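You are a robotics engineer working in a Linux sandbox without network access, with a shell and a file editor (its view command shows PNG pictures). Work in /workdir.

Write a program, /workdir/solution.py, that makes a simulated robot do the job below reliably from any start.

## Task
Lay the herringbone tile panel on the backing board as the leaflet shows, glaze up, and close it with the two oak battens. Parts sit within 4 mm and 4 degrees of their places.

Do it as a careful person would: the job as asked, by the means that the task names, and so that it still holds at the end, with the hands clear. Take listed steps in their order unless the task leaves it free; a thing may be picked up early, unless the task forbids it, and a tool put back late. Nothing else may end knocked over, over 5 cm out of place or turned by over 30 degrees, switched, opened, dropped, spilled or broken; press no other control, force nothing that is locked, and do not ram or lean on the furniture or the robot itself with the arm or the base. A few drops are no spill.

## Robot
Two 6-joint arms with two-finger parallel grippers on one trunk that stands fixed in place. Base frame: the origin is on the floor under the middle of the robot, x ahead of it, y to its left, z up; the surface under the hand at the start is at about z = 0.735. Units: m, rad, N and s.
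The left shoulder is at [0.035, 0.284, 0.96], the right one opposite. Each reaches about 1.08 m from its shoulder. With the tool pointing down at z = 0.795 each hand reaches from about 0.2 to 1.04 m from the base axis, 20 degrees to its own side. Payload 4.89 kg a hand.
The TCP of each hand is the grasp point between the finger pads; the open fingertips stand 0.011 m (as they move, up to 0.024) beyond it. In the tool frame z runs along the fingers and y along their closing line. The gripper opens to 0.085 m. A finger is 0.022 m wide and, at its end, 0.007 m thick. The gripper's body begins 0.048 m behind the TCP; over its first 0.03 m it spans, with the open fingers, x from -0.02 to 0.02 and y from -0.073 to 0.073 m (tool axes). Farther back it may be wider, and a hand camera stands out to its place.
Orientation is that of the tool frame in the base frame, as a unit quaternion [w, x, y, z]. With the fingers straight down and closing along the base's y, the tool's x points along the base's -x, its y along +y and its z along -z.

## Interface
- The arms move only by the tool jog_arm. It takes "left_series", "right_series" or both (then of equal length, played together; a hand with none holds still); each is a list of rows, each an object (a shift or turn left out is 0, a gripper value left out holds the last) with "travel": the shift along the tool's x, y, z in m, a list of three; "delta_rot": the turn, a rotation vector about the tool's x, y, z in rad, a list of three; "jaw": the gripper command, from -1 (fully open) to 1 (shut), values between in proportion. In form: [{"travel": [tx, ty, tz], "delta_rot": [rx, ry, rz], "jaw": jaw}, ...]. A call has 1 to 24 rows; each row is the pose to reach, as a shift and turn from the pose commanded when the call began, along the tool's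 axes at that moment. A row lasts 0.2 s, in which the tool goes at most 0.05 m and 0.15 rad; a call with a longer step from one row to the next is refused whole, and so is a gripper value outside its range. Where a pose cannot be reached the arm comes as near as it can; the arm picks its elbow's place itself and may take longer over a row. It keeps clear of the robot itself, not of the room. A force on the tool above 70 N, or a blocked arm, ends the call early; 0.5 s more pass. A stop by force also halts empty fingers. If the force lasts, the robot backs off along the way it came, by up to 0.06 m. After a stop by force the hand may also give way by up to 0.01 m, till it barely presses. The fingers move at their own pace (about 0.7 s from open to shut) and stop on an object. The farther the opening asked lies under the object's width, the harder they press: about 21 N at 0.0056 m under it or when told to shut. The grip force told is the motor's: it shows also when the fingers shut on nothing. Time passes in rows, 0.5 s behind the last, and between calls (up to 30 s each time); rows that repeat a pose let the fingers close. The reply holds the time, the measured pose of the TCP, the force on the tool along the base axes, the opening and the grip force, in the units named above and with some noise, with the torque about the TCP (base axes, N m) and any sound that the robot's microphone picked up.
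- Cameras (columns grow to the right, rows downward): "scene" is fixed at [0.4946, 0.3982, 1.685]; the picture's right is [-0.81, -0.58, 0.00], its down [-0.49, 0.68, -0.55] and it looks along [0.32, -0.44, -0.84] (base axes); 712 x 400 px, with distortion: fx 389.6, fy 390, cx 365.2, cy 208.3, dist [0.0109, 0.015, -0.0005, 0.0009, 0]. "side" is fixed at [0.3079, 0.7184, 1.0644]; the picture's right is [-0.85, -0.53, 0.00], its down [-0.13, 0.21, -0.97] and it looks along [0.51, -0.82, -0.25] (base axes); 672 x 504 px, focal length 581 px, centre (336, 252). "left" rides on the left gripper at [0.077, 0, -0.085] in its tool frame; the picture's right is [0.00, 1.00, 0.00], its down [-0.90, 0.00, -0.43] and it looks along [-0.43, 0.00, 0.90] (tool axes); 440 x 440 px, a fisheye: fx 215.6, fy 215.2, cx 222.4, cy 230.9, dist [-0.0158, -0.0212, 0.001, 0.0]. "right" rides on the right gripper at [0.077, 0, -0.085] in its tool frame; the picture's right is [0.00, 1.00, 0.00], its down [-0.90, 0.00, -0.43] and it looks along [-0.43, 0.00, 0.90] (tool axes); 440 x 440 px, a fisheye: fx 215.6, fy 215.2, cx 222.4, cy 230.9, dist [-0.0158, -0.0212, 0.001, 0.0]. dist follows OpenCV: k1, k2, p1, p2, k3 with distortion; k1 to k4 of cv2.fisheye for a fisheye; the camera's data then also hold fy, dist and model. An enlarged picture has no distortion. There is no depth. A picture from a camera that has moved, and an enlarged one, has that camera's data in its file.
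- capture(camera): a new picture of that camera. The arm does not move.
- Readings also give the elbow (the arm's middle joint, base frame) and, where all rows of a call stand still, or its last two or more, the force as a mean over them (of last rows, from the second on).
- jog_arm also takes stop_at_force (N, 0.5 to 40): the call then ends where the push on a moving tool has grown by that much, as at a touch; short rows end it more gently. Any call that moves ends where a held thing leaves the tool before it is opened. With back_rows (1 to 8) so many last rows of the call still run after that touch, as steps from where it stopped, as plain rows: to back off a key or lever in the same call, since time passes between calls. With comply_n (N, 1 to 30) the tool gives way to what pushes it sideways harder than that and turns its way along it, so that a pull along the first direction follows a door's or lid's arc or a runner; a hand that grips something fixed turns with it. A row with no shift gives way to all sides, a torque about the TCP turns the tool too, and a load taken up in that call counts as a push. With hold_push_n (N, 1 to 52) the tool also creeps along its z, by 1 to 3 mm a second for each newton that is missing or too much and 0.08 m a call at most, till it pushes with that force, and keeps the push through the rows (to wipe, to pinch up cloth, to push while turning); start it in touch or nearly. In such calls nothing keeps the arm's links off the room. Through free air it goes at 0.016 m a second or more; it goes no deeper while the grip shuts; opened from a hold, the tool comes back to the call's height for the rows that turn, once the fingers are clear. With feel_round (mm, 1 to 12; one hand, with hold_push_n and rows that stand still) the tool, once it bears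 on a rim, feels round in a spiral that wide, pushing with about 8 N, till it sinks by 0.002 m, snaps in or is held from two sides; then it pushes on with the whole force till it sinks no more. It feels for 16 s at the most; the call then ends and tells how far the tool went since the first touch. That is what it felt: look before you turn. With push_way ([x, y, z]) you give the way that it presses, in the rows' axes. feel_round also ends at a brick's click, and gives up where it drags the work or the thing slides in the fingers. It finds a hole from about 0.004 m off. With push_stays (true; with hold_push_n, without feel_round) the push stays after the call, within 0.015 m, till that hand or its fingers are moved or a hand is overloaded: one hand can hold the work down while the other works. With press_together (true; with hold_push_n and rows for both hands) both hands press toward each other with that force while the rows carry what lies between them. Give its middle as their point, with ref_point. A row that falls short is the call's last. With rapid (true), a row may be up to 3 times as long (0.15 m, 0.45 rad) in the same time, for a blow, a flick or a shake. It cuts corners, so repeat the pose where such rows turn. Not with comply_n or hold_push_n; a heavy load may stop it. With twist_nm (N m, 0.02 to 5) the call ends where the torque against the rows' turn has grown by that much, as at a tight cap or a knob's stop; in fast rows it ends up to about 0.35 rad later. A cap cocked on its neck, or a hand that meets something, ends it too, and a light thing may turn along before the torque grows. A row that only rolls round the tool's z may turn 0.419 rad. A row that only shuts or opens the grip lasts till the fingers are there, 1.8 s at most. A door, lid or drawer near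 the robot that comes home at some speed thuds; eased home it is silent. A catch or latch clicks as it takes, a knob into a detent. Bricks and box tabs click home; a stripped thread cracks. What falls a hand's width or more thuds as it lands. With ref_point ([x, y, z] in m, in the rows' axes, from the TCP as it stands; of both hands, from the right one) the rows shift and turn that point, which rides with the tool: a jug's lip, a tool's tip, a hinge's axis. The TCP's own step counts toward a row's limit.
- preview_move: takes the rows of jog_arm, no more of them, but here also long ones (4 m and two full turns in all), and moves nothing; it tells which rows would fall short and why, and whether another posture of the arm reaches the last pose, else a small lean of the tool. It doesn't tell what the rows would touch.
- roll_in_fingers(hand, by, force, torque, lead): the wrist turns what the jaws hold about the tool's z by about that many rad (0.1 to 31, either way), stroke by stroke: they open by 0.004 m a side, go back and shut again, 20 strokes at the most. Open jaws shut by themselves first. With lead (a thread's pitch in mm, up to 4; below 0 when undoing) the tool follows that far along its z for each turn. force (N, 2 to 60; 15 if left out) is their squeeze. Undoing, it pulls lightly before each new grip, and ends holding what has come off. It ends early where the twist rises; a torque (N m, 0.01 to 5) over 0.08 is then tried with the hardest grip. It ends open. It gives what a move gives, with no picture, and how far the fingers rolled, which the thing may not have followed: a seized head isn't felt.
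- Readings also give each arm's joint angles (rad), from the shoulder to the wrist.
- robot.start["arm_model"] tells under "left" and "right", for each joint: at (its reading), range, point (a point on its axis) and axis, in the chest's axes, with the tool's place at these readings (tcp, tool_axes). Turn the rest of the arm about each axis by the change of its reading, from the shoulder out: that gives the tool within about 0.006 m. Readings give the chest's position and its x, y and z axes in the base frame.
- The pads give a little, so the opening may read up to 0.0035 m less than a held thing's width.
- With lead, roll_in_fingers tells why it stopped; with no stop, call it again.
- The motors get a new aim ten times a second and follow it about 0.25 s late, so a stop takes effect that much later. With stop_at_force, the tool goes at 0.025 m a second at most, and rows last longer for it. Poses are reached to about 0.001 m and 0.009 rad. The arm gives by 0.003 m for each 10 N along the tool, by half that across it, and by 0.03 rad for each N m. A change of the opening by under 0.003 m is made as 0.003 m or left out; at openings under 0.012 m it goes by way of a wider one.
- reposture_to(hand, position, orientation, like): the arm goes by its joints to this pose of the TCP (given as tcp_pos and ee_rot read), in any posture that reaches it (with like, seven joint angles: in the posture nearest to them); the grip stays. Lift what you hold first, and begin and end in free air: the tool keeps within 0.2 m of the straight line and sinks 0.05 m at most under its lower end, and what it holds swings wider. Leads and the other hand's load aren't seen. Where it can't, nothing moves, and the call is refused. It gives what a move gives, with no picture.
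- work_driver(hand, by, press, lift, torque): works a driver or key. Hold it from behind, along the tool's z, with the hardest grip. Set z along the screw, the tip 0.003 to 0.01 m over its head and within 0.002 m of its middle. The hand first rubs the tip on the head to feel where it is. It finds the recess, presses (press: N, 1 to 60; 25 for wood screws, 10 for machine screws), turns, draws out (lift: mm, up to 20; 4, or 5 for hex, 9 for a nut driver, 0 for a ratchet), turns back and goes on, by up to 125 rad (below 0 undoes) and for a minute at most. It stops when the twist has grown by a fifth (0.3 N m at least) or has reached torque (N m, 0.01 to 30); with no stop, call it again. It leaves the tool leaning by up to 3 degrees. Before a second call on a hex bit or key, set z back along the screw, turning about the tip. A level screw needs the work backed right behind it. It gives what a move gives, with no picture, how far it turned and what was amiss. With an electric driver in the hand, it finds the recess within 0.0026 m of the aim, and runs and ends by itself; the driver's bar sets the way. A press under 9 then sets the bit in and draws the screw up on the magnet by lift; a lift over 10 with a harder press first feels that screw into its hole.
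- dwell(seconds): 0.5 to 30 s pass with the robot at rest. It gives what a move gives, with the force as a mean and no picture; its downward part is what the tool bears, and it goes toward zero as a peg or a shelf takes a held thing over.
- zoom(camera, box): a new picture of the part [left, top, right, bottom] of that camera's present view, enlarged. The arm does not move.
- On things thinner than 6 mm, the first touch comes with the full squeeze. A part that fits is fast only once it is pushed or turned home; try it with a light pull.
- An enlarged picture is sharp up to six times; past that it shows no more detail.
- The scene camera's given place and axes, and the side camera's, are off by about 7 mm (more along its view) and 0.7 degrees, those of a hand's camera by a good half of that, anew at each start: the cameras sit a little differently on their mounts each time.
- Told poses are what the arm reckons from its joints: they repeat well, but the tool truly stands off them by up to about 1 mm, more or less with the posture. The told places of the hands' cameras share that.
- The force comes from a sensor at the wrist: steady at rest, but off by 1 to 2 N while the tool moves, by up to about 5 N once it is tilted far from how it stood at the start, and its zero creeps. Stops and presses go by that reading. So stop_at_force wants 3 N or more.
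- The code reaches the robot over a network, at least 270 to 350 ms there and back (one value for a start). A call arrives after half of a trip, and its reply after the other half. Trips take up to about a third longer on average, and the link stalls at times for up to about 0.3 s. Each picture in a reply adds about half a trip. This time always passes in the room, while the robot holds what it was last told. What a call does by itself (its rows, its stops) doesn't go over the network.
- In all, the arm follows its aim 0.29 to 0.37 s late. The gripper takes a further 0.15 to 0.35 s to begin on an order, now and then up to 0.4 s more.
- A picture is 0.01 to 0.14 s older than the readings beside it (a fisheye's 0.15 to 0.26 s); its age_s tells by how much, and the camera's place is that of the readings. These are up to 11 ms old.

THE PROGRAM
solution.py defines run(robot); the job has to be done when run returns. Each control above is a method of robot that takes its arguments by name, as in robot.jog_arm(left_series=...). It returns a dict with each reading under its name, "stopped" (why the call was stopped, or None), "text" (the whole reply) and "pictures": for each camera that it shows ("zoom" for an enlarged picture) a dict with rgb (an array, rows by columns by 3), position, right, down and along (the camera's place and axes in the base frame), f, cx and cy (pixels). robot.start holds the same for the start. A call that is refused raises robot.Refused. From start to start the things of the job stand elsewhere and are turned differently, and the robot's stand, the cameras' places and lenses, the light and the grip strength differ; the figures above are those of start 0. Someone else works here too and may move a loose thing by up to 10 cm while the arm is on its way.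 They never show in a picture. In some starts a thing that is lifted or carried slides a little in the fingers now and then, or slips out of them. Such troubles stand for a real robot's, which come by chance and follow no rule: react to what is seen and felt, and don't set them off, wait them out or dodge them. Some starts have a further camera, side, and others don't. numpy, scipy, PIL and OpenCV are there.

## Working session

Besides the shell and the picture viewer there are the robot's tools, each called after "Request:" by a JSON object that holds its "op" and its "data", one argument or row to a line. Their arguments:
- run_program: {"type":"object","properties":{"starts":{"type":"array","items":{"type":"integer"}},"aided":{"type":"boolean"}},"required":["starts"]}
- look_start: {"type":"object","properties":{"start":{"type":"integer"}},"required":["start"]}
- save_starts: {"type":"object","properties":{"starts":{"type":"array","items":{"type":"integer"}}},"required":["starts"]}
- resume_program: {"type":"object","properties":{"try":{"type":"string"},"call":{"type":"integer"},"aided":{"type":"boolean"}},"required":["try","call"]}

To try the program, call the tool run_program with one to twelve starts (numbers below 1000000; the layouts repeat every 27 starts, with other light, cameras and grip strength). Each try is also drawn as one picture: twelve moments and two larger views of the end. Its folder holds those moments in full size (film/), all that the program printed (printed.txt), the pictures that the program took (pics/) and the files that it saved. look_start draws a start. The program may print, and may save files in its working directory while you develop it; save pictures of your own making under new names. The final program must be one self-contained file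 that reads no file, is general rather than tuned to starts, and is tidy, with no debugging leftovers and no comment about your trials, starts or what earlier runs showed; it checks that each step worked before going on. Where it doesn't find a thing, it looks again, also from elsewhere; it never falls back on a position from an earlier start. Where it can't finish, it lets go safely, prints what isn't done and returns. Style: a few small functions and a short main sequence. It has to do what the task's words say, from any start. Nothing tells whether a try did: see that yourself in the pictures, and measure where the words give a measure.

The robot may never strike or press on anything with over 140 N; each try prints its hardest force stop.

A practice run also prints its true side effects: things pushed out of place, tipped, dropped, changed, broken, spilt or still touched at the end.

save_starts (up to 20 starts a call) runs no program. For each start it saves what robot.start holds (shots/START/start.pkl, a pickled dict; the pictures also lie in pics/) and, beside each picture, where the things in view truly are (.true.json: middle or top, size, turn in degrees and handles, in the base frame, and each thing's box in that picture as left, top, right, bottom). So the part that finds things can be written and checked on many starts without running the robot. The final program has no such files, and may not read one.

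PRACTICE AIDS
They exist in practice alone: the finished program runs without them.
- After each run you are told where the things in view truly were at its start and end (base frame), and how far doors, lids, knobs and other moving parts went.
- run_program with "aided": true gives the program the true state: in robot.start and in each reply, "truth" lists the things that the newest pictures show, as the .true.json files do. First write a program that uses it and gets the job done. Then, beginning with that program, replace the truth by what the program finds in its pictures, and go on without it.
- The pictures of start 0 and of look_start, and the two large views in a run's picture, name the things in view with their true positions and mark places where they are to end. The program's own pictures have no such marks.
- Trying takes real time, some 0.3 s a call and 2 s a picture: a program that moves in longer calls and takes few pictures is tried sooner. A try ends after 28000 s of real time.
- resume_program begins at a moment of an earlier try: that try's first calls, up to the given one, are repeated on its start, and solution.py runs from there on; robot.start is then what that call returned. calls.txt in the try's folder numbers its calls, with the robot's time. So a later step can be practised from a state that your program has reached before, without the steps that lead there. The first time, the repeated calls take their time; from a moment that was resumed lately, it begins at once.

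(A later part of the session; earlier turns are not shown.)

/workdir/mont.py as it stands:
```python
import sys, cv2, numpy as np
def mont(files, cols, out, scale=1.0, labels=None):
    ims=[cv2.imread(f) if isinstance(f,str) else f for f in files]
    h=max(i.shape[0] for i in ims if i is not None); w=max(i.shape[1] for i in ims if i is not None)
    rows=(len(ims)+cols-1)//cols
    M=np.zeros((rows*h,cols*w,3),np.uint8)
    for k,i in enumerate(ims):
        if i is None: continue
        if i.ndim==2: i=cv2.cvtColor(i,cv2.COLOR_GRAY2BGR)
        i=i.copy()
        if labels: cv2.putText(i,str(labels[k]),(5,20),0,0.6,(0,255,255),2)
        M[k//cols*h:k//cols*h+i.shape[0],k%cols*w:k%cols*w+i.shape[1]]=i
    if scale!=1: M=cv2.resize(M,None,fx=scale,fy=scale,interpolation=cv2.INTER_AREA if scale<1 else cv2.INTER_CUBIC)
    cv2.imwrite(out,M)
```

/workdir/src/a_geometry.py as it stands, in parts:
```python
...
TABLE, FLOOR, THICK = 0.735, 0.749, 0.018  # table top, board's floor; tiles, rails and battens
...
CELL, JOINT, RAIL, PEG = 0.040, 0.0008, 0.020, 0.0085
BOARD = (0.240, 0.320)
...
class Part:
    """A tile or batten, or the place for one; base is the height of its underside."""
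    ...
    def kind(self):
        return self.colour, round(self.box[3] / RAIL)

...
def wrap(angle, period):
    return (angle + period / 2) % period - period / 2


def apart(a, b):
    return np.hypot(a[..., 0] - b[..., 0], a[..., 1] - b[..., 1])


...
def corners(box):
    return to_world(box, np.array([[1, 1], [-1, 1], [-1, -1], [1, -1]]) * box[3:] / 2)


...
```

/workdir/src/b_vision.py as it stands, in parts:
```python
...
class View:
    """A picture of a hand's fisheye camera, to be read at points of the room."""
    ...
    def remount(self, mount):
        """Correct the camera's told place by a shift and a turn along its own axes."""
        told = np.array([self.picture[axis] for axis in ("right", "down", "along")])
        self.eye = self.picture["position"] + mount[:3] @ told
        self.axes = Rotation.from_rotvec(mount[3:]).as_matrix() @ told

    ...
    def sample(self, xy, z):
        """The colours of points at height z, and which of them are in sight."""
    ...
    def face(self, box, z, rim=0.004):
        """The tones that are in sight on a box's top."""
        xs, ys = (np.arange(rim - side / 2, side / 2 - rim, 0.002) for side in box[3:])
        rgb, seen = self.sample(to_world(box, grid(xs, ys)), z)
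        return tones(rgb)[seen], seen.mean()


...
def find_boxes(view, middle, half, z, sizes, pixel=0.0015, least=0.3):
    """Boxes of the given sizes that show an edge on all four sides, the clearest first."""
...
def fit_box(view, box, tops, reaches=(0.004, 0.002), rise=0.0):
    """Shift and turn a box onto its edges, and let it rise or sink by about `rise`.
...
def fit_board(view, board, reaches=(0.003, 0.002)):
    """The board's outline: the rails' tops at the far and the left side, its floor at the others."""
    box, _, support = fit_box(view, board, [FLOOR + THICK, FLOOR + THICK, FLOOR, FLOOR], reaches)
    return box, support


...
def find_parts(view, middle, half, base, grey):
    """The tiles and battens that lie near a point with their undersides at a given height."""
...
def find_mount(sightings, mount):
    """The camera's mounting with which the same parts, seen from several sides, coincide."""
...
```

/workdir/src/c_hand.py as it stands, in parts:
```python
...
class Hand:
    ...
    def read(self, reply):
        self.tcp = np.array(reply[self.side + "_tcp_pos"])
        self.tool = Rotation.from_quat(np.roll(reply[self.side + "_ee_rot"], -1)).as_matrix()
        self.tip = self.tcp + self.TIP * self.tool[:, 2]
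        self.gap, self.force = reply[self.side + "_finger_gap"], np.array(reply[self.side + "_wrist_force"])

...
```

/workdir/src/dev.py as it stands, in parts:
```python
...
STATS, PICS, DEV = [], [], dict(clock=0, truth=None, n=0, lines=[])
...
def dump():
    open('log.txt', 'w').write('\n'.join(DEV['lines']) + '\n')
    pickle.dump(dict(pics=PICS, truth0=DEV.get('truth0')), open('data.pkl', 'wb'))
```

Request:
{"op": "run_program", "data": {
  "starts": [0,1,2,3,4,5,6,7,8],
  "aided": true
}}

```text
start 0: the program ran to its end; ended at 69 s after 35 calls; force stops 0; side effects: none; picture: runs/010_start0/film.png
truly, at the start (base frame, m): long cream tile middle [0.819, 0.122, 0.744], turned 1.0 degrees; long cream tile middle [0.661, -0.32, 0.744], turned 0.0 degrees; long cream tile middle [0.678, 0.196, 0.744], turned 4.0 degrees; long green tile middle [0.697, -0.387, 0.744], turned -5.0 degrees; long green tile middle [0.683, 0.267, 0.744], turned -3.0 degrees; long green tile middle [0.665, -0.494, 0.744], turned 21.0 degrees; long green tile middle [0.982, 0.219, 0.744], turned -69.0 degrees; short cream tile middle [0.822, -0.303, 0.744], turned 1.0 degrees; short cream tile middle [0.633, 0.108, 0.744], turned -81.0 degrees; short green tile middle [0.825, -0.418, 0.744], turned -10.0 degrees; short green tile middle [0.819, 0.256, 0.744], turned -23.0 degrees; square cream tile middle [1.086, -0.371, 0.744], turned -100.0 degrees; square cream tile middle [0.926, -0.433, 0.744], turned -105.0 degrees; square cream tile middle [0.898, -0.338, 0.744], turned -94.0 degrees; square cream tile middle [0.878, 0.184, 0.744], turned 4.0 degrees; square green tile middle [0.976, -0.343, 0.744], turned 71.0 degrees
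truly, at the end (base frame, m): long cream tile middle [0.819, 0.122, 0.744], turned 1.0 degrees; long cream tile middle [0.661, -0.32, 0.744], turned 0.0 degrees; long cream tile middle [0.678, 0.196, 0.744], turned 4.0 degrees; long green tile middle [0.697, -0.387, 0.744], turned -5.0 degrees; long green tile middle [0.683, 0.267, 0.744], turned -3.0 degrees; long green tile middle [0.665, -0.494, 0.744], turned 21.0 degrees; long green tile middle [0.982, 0.219, 0.744], turned -69.0 degrees; short cream tile middle [0.822, -0.303, 0.744], turned 1.0 degrees; short cream tile middle [0.633, 0.108, 0.744], turned -81.0 degrees; short green tile middle [0.825, -0.418, 0.744], turned -10.0 degrees; short green tile middle [0.819, 0.256, 0.744], turned -23.0 degrees; square cream tile middle [1.086, -0.371, 0.744], turned -100.0 degrees; square cream tile middle [0.926, -0.433, 0.744], turned -105.0 degrees; square cream tile middle [0.898, -0.338, 0.744], turned -94.0 degrees; square cream tile middle [0.878, 0.184, 0.744], turned 4.0 degrees; square green tile middle [0.976, -0.343, 0.744], turned 71.0 degrees

start 1: the program ran to its end; ended at 66 s after 35 calls; force stops 0; side effects: none; picture: runs/010_start1/film.png
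truly, at the start (base frame, m): long cream tile middle [0.686, 0.275, 0.744], turned -6.0 degrees; long cream tile middle [0.634, -0.106, 0.744], turned -87.0 degrees; long cream tile middle [0.669, 0.347, 0.744], turned 2.0 degrees; long green tile middle [0.686, -0.225, 0.744], turned -1.0 degrees; long green tile middle [0.692, 0.414, 0.744], turned 3.0 degrees; long green tile middle [0.688, -0.326, 0.744], turned -77.0 degrees; long green tile middle [0.839, 0.273, 0.744], turned -6.0 degrees; short cream tile middle [0.872, -0.159, 0.744], turned -7.0 degrees; short cream tile middle [0.801, 0.34, 0.744], turned -4.0 degrees; short green tile middle [0.985, -0.212, 0.744], turned 85.0 degrees; short green tile middle [0.829, 0.412, 0.744], turned -1.0 degrees; square cream tile middle [0.833, -0.297, 0.744], turned 17.0 degrees; square cream tile middle [0.922, -0.228, 0.744], turned -98.0 degrees; square cream tile middle [0.739, -0.163, 0.744], turned -70.0 degrees; square cream tile middle [1.081, 0.272, 0.744], turned -153.0 degrees; square green tile middle [0.937, -0.299, 0.744], turned 14.0 degrees
truly, at the end (base frame, m): long cream tile middle [0.686, 0.275, 0.744], turned -6.0 degrees; long cream tile middle [0.634, -0.106, 0.744], turned -87.0 degrees; long cream tile middle [0.669, 0.347, 0.744], turned 2.0 degrees; long green tile middle [0.686, -0.225, 0.744], turned -1.0 degrees; long green tile middle [0.692, 0.414, 0.744], turned 3.0 degrees; long green tile middle [0.688, -0.326, 0.744], turned -77.0 degrees; long green tile middle [0.839, 0.273, 0.744], turned -6.0 degrees; short cream tile middle [0.872, -0.159, 0.744], turned -7.0 degrees; short cream tile middle [0.801, 0.34, 0.744], turned -4.0 degrees; short green tile middle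 [0.985, -0.212, 0.744], turned 85.0 degrees; short green tile middle [0.829, 0.412, 0.744], turned -1.0 degrees; square cream tile middle [0.833, -0.297, 0.744], turned 17.0 degrees; square cream tile middle [0.922, -0.228, 0.744], turned -98.0 degrees; square cream tile middle [0.739, -0.163, 0.744], turned -70.0 degrees; square cream tile middle [1.081, 0.272, 0.744], turned -153.0 degrees; square green tile middle [0.937, -0.299, 0.744], turned 14.0 degrees

start 2: the program ran to its end; ended at 65 s after 35 calls; force stops 0; side effects: none; picture: runs/010_start2/film.png
truly, at the start (base frame, m): long cream tile middle [0.737, 0.175, 0.744], turned -1.0 degrees; long cream tile middle [0.66, -0.256, 0.744], turned 0.0 degrees; long cream tile middle [0.66, 0.243, 0.744], turned 6.0 degrees; long green tile middle [0.664, -0.354, 0.744], turned -7.0 degrees; long green tile middle [0.692, 0.313, 0.744], turned -4.0 degrees; long green tile middle [0.724, -0.446, 0.744], turned -167.0 degrees; long green tile middle [0.911, 0.156, 0.744], turned 3.0 degrees; short cream tile middle [1.049, -0.312, 0.744], turned 94.0 degrees; short cream tile middle [0.878, 0.249, 0.744], turned -29.0 degrees; short green tile middle [0.813, -0.339, 0.744], turned -11.0 degrees; short green tile middle [0.91, 0.326, 0.744], turned 3.0 degrees; square cream tile middle [0.867, -0.449, 0.744], turned 20.0 degrees; square cream tile middle [0.961, -0.261, 0.744], turned -104.0 degrees; square cream tile middle [0.769, -0.266, 0.744], turned -89.0 degrees; square cream tile middle [1.075, 0.274, 0.744], turned -32.0 degrees; square green tile middle [0.983, -0.329, 0.744], turned 5.0 degrees
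truly, at the end (base frame, m): long cream tile middle [0.737, 0.175, 0.744], turned -1.0 degrees; long cream tile middle [0.66, -0.256, 0.744], turned 0.0 degrees; long cream tile middle [0.66, 0.243, 0.744], turned 6.0 degrees; long green tile middle [0.664, -0.354, 0.744], turned -7.0 degrees; long green tile middle [0.692, 0.313, 0.744], turned -4.0 degrees; long green tile middle [0.724, -0.446, 0.744], turned -167.0 degrees; long green tile middle [0.911, 0.156, 0.744], turned 3.0 degrees; short cream tile middle [1.049, -0.312, 0.744], turned 94.0 degrees; short cream tile middle [0.878, 0.249, 0.744], turned -29.0 degrees; short green tile middle [0.813, -0.339, 0.744], turned -11.0 degrees; short green tile middle [0.91, 0.326, 0.744], turned 3.0 degrees; square cream tile middle [0.867, -0.449, 0.744], turned 20.0 degrees; square cream tile middle [0.961, -0.261, 0.744], turned -104.0 degrees; square cream tile middle [0.769, -0.266, 0.744], turned -89.0 degrees; square cream tile middle [1.075, 0.274, 0.744], turned -32.0 degrees; square green tile middle [0.983, -0.329, 0.744], turned 5.0 degrees

start 3: the program ran to its end; ended at 69 s after 35 calls; force stops 0; side effects: none; picture: runs/010_start3/film.png
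truly, at the start (base frame, m): long cream tile middle [0.68, 0.117, 0.744], turned -4.0 degrees; long cream tile middle [0.689, -0.316, 0.744], turned -3.0 degrees; long cream tile middle [0.645, 0.193, 0.744], turned -174.0 degrees; long green tile middle [0.702, -0.384, 0.744], turned 2.0 degrees; long green tile middle [0.69, 0.269, 0.744], turned 7.0 degrees; long green tile middle [0.699, -0.464, 0.744], turned -4.0 degrees; long green tile middle [0.862, 0.113, 0.744], turned -168.0 degrees; short cream tile middle [0.84, -0.315, 0.744], turned -8.0 degrees; short cream tile middle [0.796, 0.195, 0.744], turned 10.0 degrees; short green tile middle [0.845, -0.395, 0.744], turned 17.0 degrees; short green tile middle [0.834, 0.261, 0.744], turned -3.0 degrees; square cream tile middle [0.804, -0.469, 0.744], turned -112.0 degrees; square cream tile middle [1.021, -0.407, 0.744], turned 2.0 degrees; square cream tile middle [0.943, -0.421, 0.744], turned -33.0 degrees; square cream tile middle [0.975, 0.186, 0.744], turned -147.0 degrees; square green tile middle [0.937, -0.332, 0.744], turned -47.0 degrees
truly, at the end (base frame, m): long cream tile middle [0.68, 0.117, 0.744], turned -4.0 degrees; long cream tile middle [0.689, -0.316, 0.744], turned -3.0 degrees; long cream tile middle [0.645, 0.193, 0.744], turned -174.0 degrees; long green tile middle [0.702, -0.384, 0.744], turned 2.0 degrees; long green tile middle [0.69, 0.269, 0.744], turned 7.0 degrees; long green tile middle [0.699, -0.464, 0.744], turned -4.0 degrees; long green tile middle [0.862, 0.113, 0.744], turned -168.0 degrees; short cream tile middle [0.84, -0.315, 0.744], turned -8.0 degrees; short cream tile middle [0.796, 0.195, 0.744], turned 10.0 degrees; short green tile middle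 [0.845, -0.395, 0.744], turned 17.0 degrees; short green tile middle [0.834, 0.261, 0.744], turned -3.0 degrees; square cream tile middle [0.804, -0.469, 0.744], turned -112.0 degrees; square cream tile middle [1.021, -0.407, 0.744], turned 2.0 degrees; square cream tile middle [0.943, -0.421, 0.744], turned -33.0 degrees; square cream tile middle [0.975, 0.186, 0.744], turned -147.0 degrees; square green tile middle [0.937, -0.332, 0.744], turned -47.0 degrees

start 4: the program ran to its end; ended at 64 s after 35 calls; force stops 0; side effects: none; picture: runs/010_start4/film.png
truly, at the start (base frame, m): long cream tile middle [0.733, 0.174, 0.744], turned -8.0 degrees; long cream tile middle [0.706, -0.263, 0.744], turned 3.0 degrees; long cream tile middle [0.692, 0.24, 0.744], turned 0.0 degrees; long green tile middle [0.667, -0.336, 0.744], turned 1.0 degrees; long green tile middle [0.689, 0.305, 0.744], turned 4.0 degrees; long green tile middle [0.671, -0.446, 0.744], turned -42.0 degrees; long green tile middle [0.938, 0.17, 0.744], turned -17.0 degrees; short cream tile middle [0.798, -0.388, 0.744], turned -91.0 degrees; short cream tile middle [0.816, 0.243, 0.744], turned 1.0 degrees; short green tile middle [0.991, -0.328, 0.744], turned 136.0 degrees; short green tile middle [0.825, 0.312, 0.744], turned -3.0 degrees; square cream tile middle [0.888, -0.42, 0.744], turned 95.0 degrees; square cream tile middle [0.878, -0.337, 0.744], turned -89.0 degrees; square cream tile middle [0.809, -0.302, 0.744], turned -166.0 degrees; square cream tile middle [0.918, 0.258, 0.744], turned 101.0 degrees; square green tile middle [0.881, -0.256, 0.744], turned -91.0 degrees
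truly, at the end (base frame, m): long cream tile middle [0.733, 0.174, 0.744], turned -8.0 degrees; long cream tile middle [0.706, -0.263, 0.744], turned 3.0 degrees; long cream tile middle [0.692, 0.24, 0.744], turned 0.0 degrees; long green tile middle [0.667, -0.336, 0.744], turned 1.0 degrees; long green tile middle [0.689, 0.305, 0.744], turned 4.0 degrees; long green tile middle [0.671, -0.446, 0.744], turned -42.0 degrees; long green tile middle [0.938, 0.17, 0.744], turned -17.0 degrees; short cream tile middle [0.798, -0.388, 0.744], turned -91.0 degrees; short cream tile middle [0.816, 0.243, 0.744], turned 1.0 degrees; short green tile middle [0.991, -0.328, 0.744], turned 136.0 degrees; short green tile middle [0.825, 0.312, 0.744], turned -3.0 degrees; square cream tile middle [0.888, -0.42, 0.744], turned 95.0 degrees; square cream tile middle [0.878, -0.337, 0.744], turned -89.0 degrees; square cream tile middle [0.809, -0.302, 0.744], turned -166.0 degrees; square cream tile middle [0.918, 0.258, 0.744], turned 101.0 degrees; square green tile middle [0.881, -0.256, 0.744], turned -91.0 degrees

start 5: the program ran to its end; ended at 65 s after 35 calls; force stops 0; side effects: none; picture: runs/010_start5/film.png
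truly, at the start (base frame, m): long cream tile middle [0.676, 0.174, 0.744], turned -5.0 degrees; long cream tile middle [0.752, -0.256, 0.744], turned -15.0 degrees; long cream tile middle [0.694, 0.247, 0.744], turned -5.0 degrees; long green tile middle [0.727, -0.328, 0.744], turned -1.0 degrees; long green tile middle [0.66, 0.312, 0.744], turned -5.0 degrees; long green tile middle [0.657, -0.425, 0.744], turned -96.0 degrees; long green tile middle [0.848, 0.168, 0.744], turned 0.0 degrees; short cream tile middle [0.849, -0.369, 0.744], turned -1.0 degrees; short cream tile middle [0.963, 0.277, 0.744], turned 73.0 degrees; short green tile middle [0.883, -0.262, 0.744], turned 16.0 degrees; short green tile middle [0.868, 0.307, 0.744], turned 0.0 degrees; square cream tile middle [0.813, -0.43, 0.744], turned 171.0 degrees; square cream tile middle [0.891, -0.448, 0.744], turned 135.0 degrees; square cream tile middle [0.988, -0.401, 0.744], turned -174.0 degrees; square cream tile middle [0.808, 0.248, 0.744], turned -179.0 degrees; square green tile middle [0.736, -0.432, 0.744], turned 178.0 degrees
truly, at the end (base frame, m): long cream tile middle [0.676, 0.174, 0.744], turned -5.0 degrees; long cream tile middle [0.752, -0.256, 0.744], turned -15.0 degrees; long cream tile middle [0.694, 0.247, 0.744], turned -5.0 degrees; long green tile middle [0.727, -0.328, 0.744], turned -1.0 degrees; long green tile middle [0.66, 0.312, 0.744], turned -5.0 degrees; long green tile middle [0.657, -0.425, 0.744], turned -96.0 degrees; long green tile middle [0.848, 0.168, 0.744], turned 0.0 degrees; short cream tile middle [0.849, -0.369, 0.744], turned -1.0 degrees; short cream tile middle [0.963, 0.277, 0.744], turned 73.0 degrees; short green tile middle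 [0.883, -0.262, 0.744], turned 16.0 degrees; short green tile middle [0.868, 0.307, 0.744], turned 0.0 degrees; square cream tile middle [0.813, -0.43, 0.744], turned 171.0 degrees; square cream tile middle [0.891, -0.448, 0.744], turned 135.0 degrees; square cream tile middle [0.988, -0.401, 0.744], turned -174.0 degrees; square cream tile middle [0.808, 0.248, 0.744], turned -179.0 degrees; square green tile middle [0.736, -0.432, 0.744], turned 178.0 degrees

start 6: the program ran to its end; ended at 64 s after 35 calls; force stops 0; side effects: none; picture: runs/010_start6/film.png
truly, at the start (base frame, m): long cream tile middle [0.68, 0.168, 0.744], turned -5.0 degrees; long cream tile middle [0.704, -0.263, 0.744], turned 3.0 degrees; long cream tile middle [0.676, 0.235, 0.744], turned 3.0 degrees; long green tile middle [0.666, -0.332, 0.744], turned -7.0 degrees; long green tile middle [0.695, 0.316, 0.744], turned 10.0 degrees; long green tile middle [0.669, -0.424, 0.744], turned -2.0 degrees; long green tile middle [0.839, 0.168, 0.744], turned 0.0 degrees; short cream tile middle [0.819, -0.258, 0.744], turned 0.0 degrees; short cream tile middle [0.859, 0.233, 0.744], turned 175.0 degrees; short green tile middle [0.831, -0.317, 0.744], turned 5.0 degrees; short green tile middle [0.981, 0.192, 0.744], turned -76.0 degrees; square cream tile middle [0.806, -0.382, 0.744], turned -94.0 degrees; square cream tile middle [0.883, -0.4, 0.744], turned -103.0 degrees; square cream tile middle [1.017, -0.334, 0.744], turned 130.0 degrees; square cream tile middle [1.067, 0.284, 0.744], turned 71.0 degrees; square green tile middle [0.938, -0.27, 0.744], turned -39.0 degrees
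truly, at the end (base frame, m): long cream tile middle [0.68, 0.168, 0.744], turned -5.0 degrees; long cream tile middle [0.704, -0.263, 0.744], turned 3.0 degrees; long cream tile middle [0.676, 0.235, 0.744], turned 3.0 degrees; long green tile middle [0.666, -0.332, 0.744], turned -7.0 degrees; long green tile middle [0.695, 0.316, 0.744], turned 10.0 degrees; long green tile middle [0.669, -0.424, 0.744], turned -2.0 degrees; long green tile middle [0.839, 0.168, 0.744], turned 0.0 degrees; short cream tile middle [0.819, -0.258, 0.744], turned 0.0 degrees; short cream tile middle [0.859, 0.233, 0.744], turned 175.0 degrees; short green tile middle [0.831, -0.317, 0.744], turned 5.0 degrees; short green tile middle [0.981, 0.192, 0.744], turned -76.0 degrees; square cream tile middle [0.806, -0.382, 0.744], turned -94.0 degrees; square cream tile middle [0.883, -0.4, 0.744], turned -103.0 degrees; square cream tile middle [1.017, -0.334, 0.744], turned 130.0 degrees; square cream tile middle [1.067, 0.284, 0.744], turned 71.0 degrees; square green tile middle [0.938, -0.27, 0.744], turned -39.0 degrees

start 7: the program ran to its end; ended at 69 s after 35 calls; force stops 0; side effects: none; picture: runs/010_start7/film.png
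truly, at the start (base frame, m): long cream tile middle [0.67, 0.263, 0.744], turned -1.0 degrees; long cream tile middle [0.662, -0.163, 0.744], turned 11.0 degrees; long cream tile middle [0.687, 0.344, 0.744], turned 176.0 degrees; long green tile middle [0.921, -0.211, 0.744], turned -78.0 degrees; long green tile middle [0.758, 0.413, 0.744], turned 8.0 degrees; long green tile middle [0.638, -0.283, 0.744], turned -111.0 degrees; long green tile middle [0.839, 0.268, 0.744], turned 0.0 degrees; short cream tile middle [0.819, -0.158, 0.744], turned 0.0 degrees; short cream tile middle [0.807, 0.326, 0.744], turned -4.0 degrees; short green tile middle [0.62, -0.08, 0.744], turned 178.0 degrees; short green tile middle [0.867, 0.416, 0.744], turned 81.0 degrees; square cream tile middle [0.825, -0.34, 0.744], turned -117.0 degrees; square cream tile middle [0.936, -0.338, 0.744], turned -34.0 degrees; square cream tile middle [0.825, -0.265, 0.744], turned -147.0 degrees; square cream tile middle [1.074, 0.375, 0.744], turned 150.0 degrees; square green tile middle [0.748, -0.24, 0.744], turned -23.0 degrees
truly, at the end (base frame, m): long cream tile middle [0.67, 0.263, 0.744], turned -1.0 degrees; long cream tile middle [0.662, -0.163, 0.744], turned 11.0 degrees; long cream tile middle [0.687, 0.344, 0.744], turned 176.0 degrees; long green tile middle [0.921, -0.211, 0.744], turned -78.0 degrees; long green tile middle [0.758, 0.413, 0.744], turned 8.0 degrees; long green tile middle [0.638, -0.283, 0.744], turned -111.0 degrees; long green tile middle [0.839, 0.268, 0.744], turned 0.0 degrees; short cream tile middle [0.819, -0.158, 0.744], turned 0.0 degrees; short cream tile middle [0.807, 0.326, 0.744], turned -4.0 degrees; short green tile middle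 [0.62, -0.08, 0.744], turned 178.0 degrees; short green tile middle [0.867, 0.416, 0.744], turned 81.0 degrees; square cream tile middle [0.825, -0.34, 0.744], turned -117.0 degrees; square cream tile middle [0.936, -0.338, 0.744], turned -34.0 degrees; square cream tile middle [0.825, -0.265, 0.744], turned -147.0 degrees; square cream tile middle [1.074, 0.375, 0.744], turned 150.0 degrees; square green tile middle [0.748, -0.24, 0.744], turned -23.0 degrees

start 8: the program ran to its end; ended at 71 s after 35 calls; force stops 0; side effects: none; picture: runs/010_start8/film.png
truly, at the start (base frame, m): long cream tile middle [0.677, 0.069, 0.744], turned 0.0 degrees; long cream tile middle [0.733, -0.354, 0.744], turned -11.0 degrees; long cream tile middle [0.702, 0.134, 0.744], turned 4.0 degrees; long green tile middle [0.724, -0.432, 0.744], turned 0.0 degrees; long green tile middle [0.659, 0.226, 0.744], turned 1.0 degrees; long green tile middle [0.614, -0.55, 0.744], turned -110.0 degrees; long green tile middle [0.817, 0.064, 0.744], turned 0.0 degrees; short cream tile middle [0.872, -0.552, 0.744], turned -108.0 degrees; short cream tile middle [0.838, 0.14, 0.744], turned -17.0 degrees; short green tile middle [0.978, -0.463, 0.744], turned 111.0 degrees; short green tile middle [0.844, 0.216, 0.744], turned -3.0 degrees; square cream tile middle [0.789, -0.506, 0.744], turned 19.0 degrees; square cream tile middle [0.62, -0.307, 0.744], turned -29.0 degrees; square cream tile middle [1.02, -0.346, 0.744], turned -156.0 degrees; square cream tile middle [1.003, 0.068, 0.744], turned 52.0 degrees; square green tile middle [0.875, -0.373, 0.744], turned -53.0 degrees
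truly, at the end (base frame, m): long cream tile middle [0.677, 0.069, 0.744], turned 0.0 degrees; long cream tile middle [0.733, -0.354, 0.744], turned -11.0 degrees; long cream tile middle [0.702, 0.134, 0.744], turned 4.0 degrees; long green tile middle [0.724, -0.432, 0.744], turned 0.0 degrees; long green tile middle [0.659, 0.226, 0.744], turned 1.0 degrees; long green tile middle [0.614, -0.55, 0.744], turned -110.0 degrees; long green tile middle [0.817, 0.064, 0.744], turned 0.0 degrees; short cream tile middle [0.872, -0.552, 0.744], turned -108.0 degrees; short cream tile middle [0.838, 0.14, 0.744], turned -17.0 degrees; short green tile middle [0.978, -0.463, 0.744], turned 111.0 degrees; short green tile middle [0.844, 0.216, 0.744], turned -3.0 degrees; square cream tile middle [0.789, -0.506, 0.744], turned 19.0 degrees; square cream tile middle [0.62, -0.307, 0.744], turned -29.0 degrees; square cream tile middle [1.02, -0.346, 0.744], turned -156.0 degrees; square cream tile middle [1.003, 0.068, 0.744], turned 52.0 degrees; square green tile middle [0.875, -0.373, 0.744], turned -53.0 degrees
```

```bash
cd /workdir; cat > off.py <<'E'
import pickle, sys, glob, time, numpy as np, cv2
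from mont import mont
src=''.join(open(f'/workdir/src/{f}.py').read() for f in ('a_geometry','b_vision','c_hand','d_job','dev') if glob.glob(f'/workdir/src/{f}.py'))
import types; S=types.ModuleType('S'); sys.modules['S']=S; exec(compile(src,'S','exec'),S.__dict__)
globals().update({k:v for k,v in S.__dict__.items() if not k.startswith('__')})
def load(run):
    D=pickle.load(open(f'/workdir/runs/{run}/data.pkl','rb'))
    return D
def view(p,mount=None):
    q=dict(p['pic']); q['rgb']=cv2.imdecode(q['rgb'],1)[...,::-1]
    return View(q,p['tcp'],p['tool'],p['gap'],p['mount'] if mount is None else mount)
def tparts(T):
    return [Part(t['name'].split()[1],np.r_[t['centre'][:2],np.radians(t['yaw']),round(t['size'][0]/.04)*.04-.0008,.0392],t['centre'][2]-.009) for t in T if 'tile' in t['name']]
def draw(v,mid,half,z,res,bxs=(),labels=None,gain=1.):
    steps=np.arange(-round(half/res),round(half/res)+1)*res
    xy=np.stack(np.meshgrid(mid[0]-steps,mid[1]-steps,indexing='ij'),-1); rgb,ok=v.sample(xy,z)
    im=np.clip(rgb*gain*(0.6+0.4*ok[...,None])+~ok[...,None]*[40,0,0],0,255).astype(np.uint8)[...,::-1].copy()
    for i,b in enumerate(bxs):
        P=((xy[0,0]-corners(b))/res)[:,::-1]
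        cv2.polylines(im,[np.int32(P*16)],True,(255,0,0),1,cv2.LINE_AA,4)
        if labels: cv2.putText(im,str(labels[i]),tuple(np.int32(P.mean(0)-[8,-4]).tolist()),0,.45,(0,0,255))
    return im
E
cat > t4.py <<'E'
from off import *
rows=[]; ims=[]
for k in map(int,sys.argv[1:]):
    D=load(f'010_start{k}'); P=D['pics']; T=tparts(D['truth0']); V=[view(p) for p in P]
    b = find_boxes(V[0], (.84, -.08), .36, FLOOR + THICK / 2, [BOARD], .003, .2)[0]; b[2] = wrap(b[2], np.pi)
    b,s=fit_board(V[0],b,(.008,.004,.002)); print('start',k,'board',b[:3]*1000,s)
    allp=[]
    for side,idx in (('right',range(1,8)),('left',range(8,15))):
        grey=np.median(V[idx[0]].face(b,FLOOR,.04)[0],0)
        sight=[]; t=time.time(); STATS.clear()
        for i in idx:
            mid=V[i].tcp[:2]
            ps=find_parts(V[i],mid,.24,TABLE,grey); sight+=[(V[i],p) for p in ps]
            if i in(1,2,4,11): ims.append(draw(V[i],mid,.24,.753,.0015,[p.box for p in ps],[p.colour[0] for p in ps]))
        dt=time.time()-t
        m=find_mount(sight,np.zeros(6)); print(' ',side,'grey',grey*100,DEV['lines'][-1][9:],'%.1fs'%dt)
        for i in idx: V[i].remount(m)
        err=[]
        for v,p in sight:
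            p.box=fit_box(v,p.box,p.top,(.008,.003,.002))[0]; allp.append(p)
            t=min(T,key=lambda t:apart(t.box,p.box))
            if apart(t.box,p.box)<.02:
                err.append((p.box-t.box)[:2]*1000)
                if t.kind!=p.kind: print('   WRONG',t.kind,p.kind,p.box*1000)
        err=np.array(err); print('    err mean',err.mean(0),'sd',err.std(0),'max',abs(err).max(0),'board',fit_board(V[idx[0]],b,(.008,.003,.002))[0][:3]*1000)
        for box,z,l,r,bl,sp,v in STATS:
            t=min(T,key=lambda t:apart(t.box,box)); rows.append((t.colour if apart(t.box,box)<.02 and abs(t.box[3]-box[3])<.001 else 'oak' if box[4]==RAIL else 'other',l,r,bl,*sp,k))
    print('  missed',[t.kind for t in T if min(apart(t.box,p.box) for p in allp)>.02],'extra',[(p.colour[0],*np.int32(p.box[[0,1,3]]*1000).tolist()) for p in allp if min(apart(t.box,p.box) for t in T)>.02 and p.colour!='oak'][:6], 'oak',[p.kind[1] for p in allp if p.colour=='oak'])
pickle.dump(rows,open('v/rows.pkl','wb'))
np.set_printoptions(precision=2)
for c in('cream','green','oak','other'):
    A=np.array([r[1:7] for r in rows if r[0]==c])
    if len(A): print(c,len(A)); print(np.percentile(A,[0,3,50,97,100],axis=0))
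mont(ims[:24],6,'v/a.png')
E
python t4.py 0 1 2 3 4 5 6 7 8
```

```text
start 0 board [828.  -89.2  -6.1] [15 12  3 13]
  right grey [470.2   2.7  -9.4]  mount [-1.7  1.1 -1.1  6.3  7.   4.3] n 47 mad 0.17283299926229567 4.2s
   WRONG ('cream', 4) ('cream', 2) [637.   88.5 162.4  39.2  39.2]
    err mean [1.3 0.2] sd [0.6 3.1] max [ 4.  19.5] board [831.9 -94.5  -4.7]
  left grey [493.1  -0.9  -8.5]  mount [ 1.   3.4  5.  -5.3 -4.5  7. ] n 41 mad 0.19203348692117816 4.2s
    err mean [-0.7 -0.2] sd [0.4 0.4] max [1.4 1. ] board [831.2 -95.9   3.3]
  missed [] extra [('c', 683, -318, 79), ('g', 903, 247, 39), ('c', 706, 41, 79), ('g', 903, 246, 39), ('g', 903, 247, 39), ('g', 903, 247, 39)] oak [10, 15, 10, 10, 15]
start 1 board [838.   51.   -0.5] [ 0  8 20 20]
  right grey [478.7  13.3 -11.6]  mount [ 2.9  3.3  0.5 -1.3 -1.7 -0.8] n 48 mad 0.17326383057009176 4.3s
    err mean [-1.6 -0.1] sd [0.4 0.4] max [2.5 0.9] board [837.1  55.   -0. ]
  left grey [498.4   4.7 -12. ]  mount [ -2.4   3.   -1.1  -1.7 -10.3  -5.7] n 39 mad 0.2080899107065326 4.1s
   WRONG ('green', 4) ('green', 6) [ 809.9  412.  3130.3  119.2   39.2]
    err mean [ 0.3 -0.6] sd [4.1 2.1] max [19.1 11.5] board [839.7  55.7   0.8]
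  missed [] extra [('g', 934, 303, 39), ('g', 937, 303, 39), ('c', 702, 347, 119), ('g', 937, 303, 39), ('g', 937, 303, 39), ('g', 937, 303, 39)] oak [10, 15, 10, 15]
start 2 board [853.3 -44.9   3.1] [ 2  0 20 18]
  right grey [488.4   5.2 -12.3]  mount [ 1.2 -1.5  2.1 -6.7  5.7  2. ] n 40 mad 0.17083688076692197 3.8s
    err mean [1.1 1. ] sd [0.4 0.3] max [1.8 1.8] board [850.9 -44.2   1.2]
  left grey [493.2   8.6 -12.8]  mount [-3.3  2.   1.8 -1.7  2.4  4.9] n 42 mad 0.21025223402365567 4.1s
   WRONG ('cream', 6) ('green', 4) [678.4 244.5  94.9  79.2  39.2]
    err mean [-0.4 -0.5] sd [3.4 0.6] max [18.4  1.7] board [848.7 -45.5   3. ]
  missed [] extra [('c', 1049, -290, 119), ('g', 1010, 280, 39), ('g', 1010, 280, 39), ('g', 1011, 281, 39), ('c', 763, 174, 79), ('g', 1010, 280, 39)] oak [15, 10, 15, 10, 10]
start 3 board [825.9 -95.2   1.4] [11  0 18 15]
  right grey [479.9   1.6  -7.3]  mount [ 2.   0.3 -2.9 -3.3  1.3 -0.8] n 45 mad 0.12941986159203944 4.1s
    err mean [ 1.2 -0.3] sd [0.4 0.3] max [2. 1.] board [823.6 -95.2   1.8]
  left grey [486.1  -1.9  -3.9]  mount [ 0.3  1.2 -2.5  7.3 -0.7  0.3] n 43 mad 0.1931872142760388 4.8s
    err mean [0.2 0.4] sd [1.9 1.4] max [10.4  7.7] board [830.  -94.7   4.4]
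  missed [] extra [('g', 927, 255, 39), ('g', 927, 255, 39), ('c', 678, 196, 79), ('g', 927, 255, 39), ('g', 927, 255, 39), ('g', 927, 255, 39)] oak [10, 15, 10, 15]
start 4 board [840.6 -46.  -33.5] [0 7 6 5]
  right grey [486.8   3.3  -6.6]  mount [0.8 3.7 4.9 3.2 0.  3.2] n 45 mad 0.14578153898012203 4.3s
   WRONG ('green', 6) ('green', 4) [ 686.8 -335.6   15.1   79.2   39.2]
    err mean [ 1.7 -0.3] sd [2.8 0.3] max [19.8  1.1] board [839.9 -45.1   2. ]
  left grey [497.2   1.3  -4.9]  mount [-3.7  0.9  1.4 -1.3 -3.6 -1.1] n 44 mad 0.1791076854591878 4.2s
    err mean [0.7 0.8] sd [1.7 2.1] max [10.6 11.2] board [839.6 -44.7   2.5]
  missed [] extra [('g', 1011, 307, 39), ('g', 1011, 306, 39), ('g', 804, 314, 119), ('g', 1011, 307, 39), ('g', 1011, 307, 39), ('c', 577, 191, 79)] oak [10, 15, 10, 15]
start 5 board [840.5 -42.9  -1. ] [ 0 16 20 19]
  right grey [468.3   5.2 -10.2]  mount [ 0.3  4.6 -2.1 -7.3  6.6  3.8] n 47 mad 0.29065142629838836 4.5s
   WRONG ('cream', 2) ('cream', 4) [ 990.1 -420.6 1661.8   79.2   39.2]
   WRONG ('green', 2) ('green', 4) [ 755.  -429.8   70.    79.2   39.2]
    err mean [-0.2 -0. ] sd [3.3 3.5] max [19.  19.6] board [838.1 -45.3   0.4]
  left grey [504.8   6.8 -11.8]  mount [ 1.4 -0.4  7.5  3.2 -3.9 -2.1] n 30 mad 0.20640773842056648 4.2s
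   WRONG ('cream', 2) ('cream', 4) [ 807.3  236.8 1565.7   79.2   39.2]
   WRONG ('cream', 2) ('cream', 4) [ 808.   233.4 1599.2   79.2   39.2]
   WRONG ('cream', 4) ('cream', 6) [ 969.3  295.  1265.2  119.2   39.2]
    err mean [-0.4 -1. ] sd [3.  5.2] max [13.1 18. ] board [839.1 -46.9   0.8]
  missed [] extra [('c', 702, 72, 39), ('g', 1039, 167, 39), ('g', 1039, 168, 39), ('c', 807, 226, 79)] oak [10, 15, 10, 15]
start 6 board [842.9 -49.7 -44. ] [2 1 7 5]
  right grey [495.2   5.  -10.2]  mount [ 1.5 -2.7  5.3  0.2  2.2 -3.2] n 43 mad 0.16771223990774686 4.4s
   WRONG ('cream', 2) ('green', 2) [ 883.  -401.5 1339.6   39.2   39.2]
   WRONG ('cream', 2) ('green', 2) [1017.5 -336.4  704.8   39.2   39.2]
    err mean [-0.2 -1.8] sd [0.4 0.4] max [1.2 3.3] board [849.7 -46.9  -1.1]
  left grey [516.3   2.6  -8.9]  mount [-0.2  0.4 -3.1  5.5  4.9  0.4] n 35 mad 0.14068782508701305 4.2s
    err mean [-0.1  1. ] sd [0.4 1. ] max [1.  5.7] board [850.2 -45.5  -1.8]
  missed [] extra [('g', 827, 313, 39), ('g', 828, 313, 39), ('g', 828, 313, 39), ('g', 828, 314, 39), ('g', 828, 314, 39), ('g', 828, 313, 39)] oak [10, 15, 15]
start 7 board [826.5  59.8   1. ] [ 5 15 18 18]
  right grey [478.2   8.1 -13.4]  mount [-1.5 -0.4 -4.7 -2.2  3.9 -1.8] n 45 mad 0.15318869901920218 4.3s
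   WRONG ('cream', 2) ('green', 2) [ 937.4 -335.9  975.9   39.2   39.2]
    err mean [1.  2.1] sd [0.3 0.3] max [1.6 2.8] board [832.5  57.1  -1.6]
  left grey [509.8   6.3 -13.1]  mount [ 0.4 -1.3 -1.4 -3.6 -2.6  4.9] n 35 mad 0.1650215194411997 3.8s
   WRONG ('cream', 4) ('green', 4) [ 805.1  325.2 3056.    79.2   39.2]
    err mean [-1.5 -0.5] sd [0.4 2.1] max [ 2.6 12. ] board [829.1  55.3   5.5]
  missed [] extra [('c', 899, -370, 119)] oak [10, 15, 10, 15]
start 8 board [ 851.  -140.5   -1.4] [ 0 14 20  1]
  right grey [495.1   4.2 -13.9]  mount [-4.  -2.8  4.5 -1.2 -1.1  2.8] n 37 mad 0.19561171108912603 4.5s
    err mean [ 0.3 -1. ] sd [0.5 0.5] max [1.5 2.1] board [ 850.2 -146.5   -2.2]
  left grey [495.5   7.2 -14.7]  mount [-0.2  0.1  1.3  0.4  1.1  3.3] n 42 mad 0.1387367812104856 4.0s
   WRONG ('green', 6) ('green', 4) [ 678.2  227.4 3162.2   79.2   39.2]
   WRONG ('cream', 2) ('green', 2) [1002.    68.5  907.9   39.2   39.2]
    err mean [-0.1  0.3] sd [3.3 0.4] max [19.2  1.4] board [ 849.6 -144.8    1.1]
  missed [] extra [('g', 1011, 154, 39), ('c', 697, 69, 119), ('g', 1012, 154, 39), ('g', 1011, 154, 39)] oak [10, 15, 10, 15]
cream 379
[[ 0.12 -0.05 -0.15  0.01  0.01  0.01]
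 [ 0.21 -0.01 -0.14  0.01  0.01  0.01]
 [ 0.45  0.05 -0.13  0.04  0.02  0.02]
 [ 0.67  0.07 -0.03  0.23  0.12  0.22]
 [ 0.8   0.08  0.06  1.    0.31  0.31]]
green 296
[[-0.59 -0.42 -0.25  0.02  0.01  0.01]
 [-0.43 -0.41 -0.23  0.03  0.02  0.02]
 [-0.11 -0.37 -0.21  0.11  0.07  0.04]
 [ 0.34 -0.1  -0.02  0.7   0.32  0.22]
 [ 0.59 -0.06  0.05  0.92  0.83  0.29]]
oak 112
[[-1.34 -0.   -0.35  0.12  0.03  0.04]
 [-0.79  0.   -0.3   0.14  0.04  0.06]
 [-0.18  0.17 -0.24  0.66  0.17  0.16]
 [ 0.12  0.3  -0.    1.75  0.45  0.41]
 [ 0.19  0.32  0.01  2.13  0.6   0.66]]
other 86
[[-1.66 -0.41 -0.3   0.02  0.01  0.01]
 [-1.4  -0.4  -0.26  0.04  0.02  0.02]
 [-0.3  -0.09 -0.19  0.24  0.11  0.1 ]
 [ 0.54  0.24 -0.01  1.18  0.45  0.3 ]
 [ 0.59  0.25  0.    1.54  0.68  0.8 ]]
```

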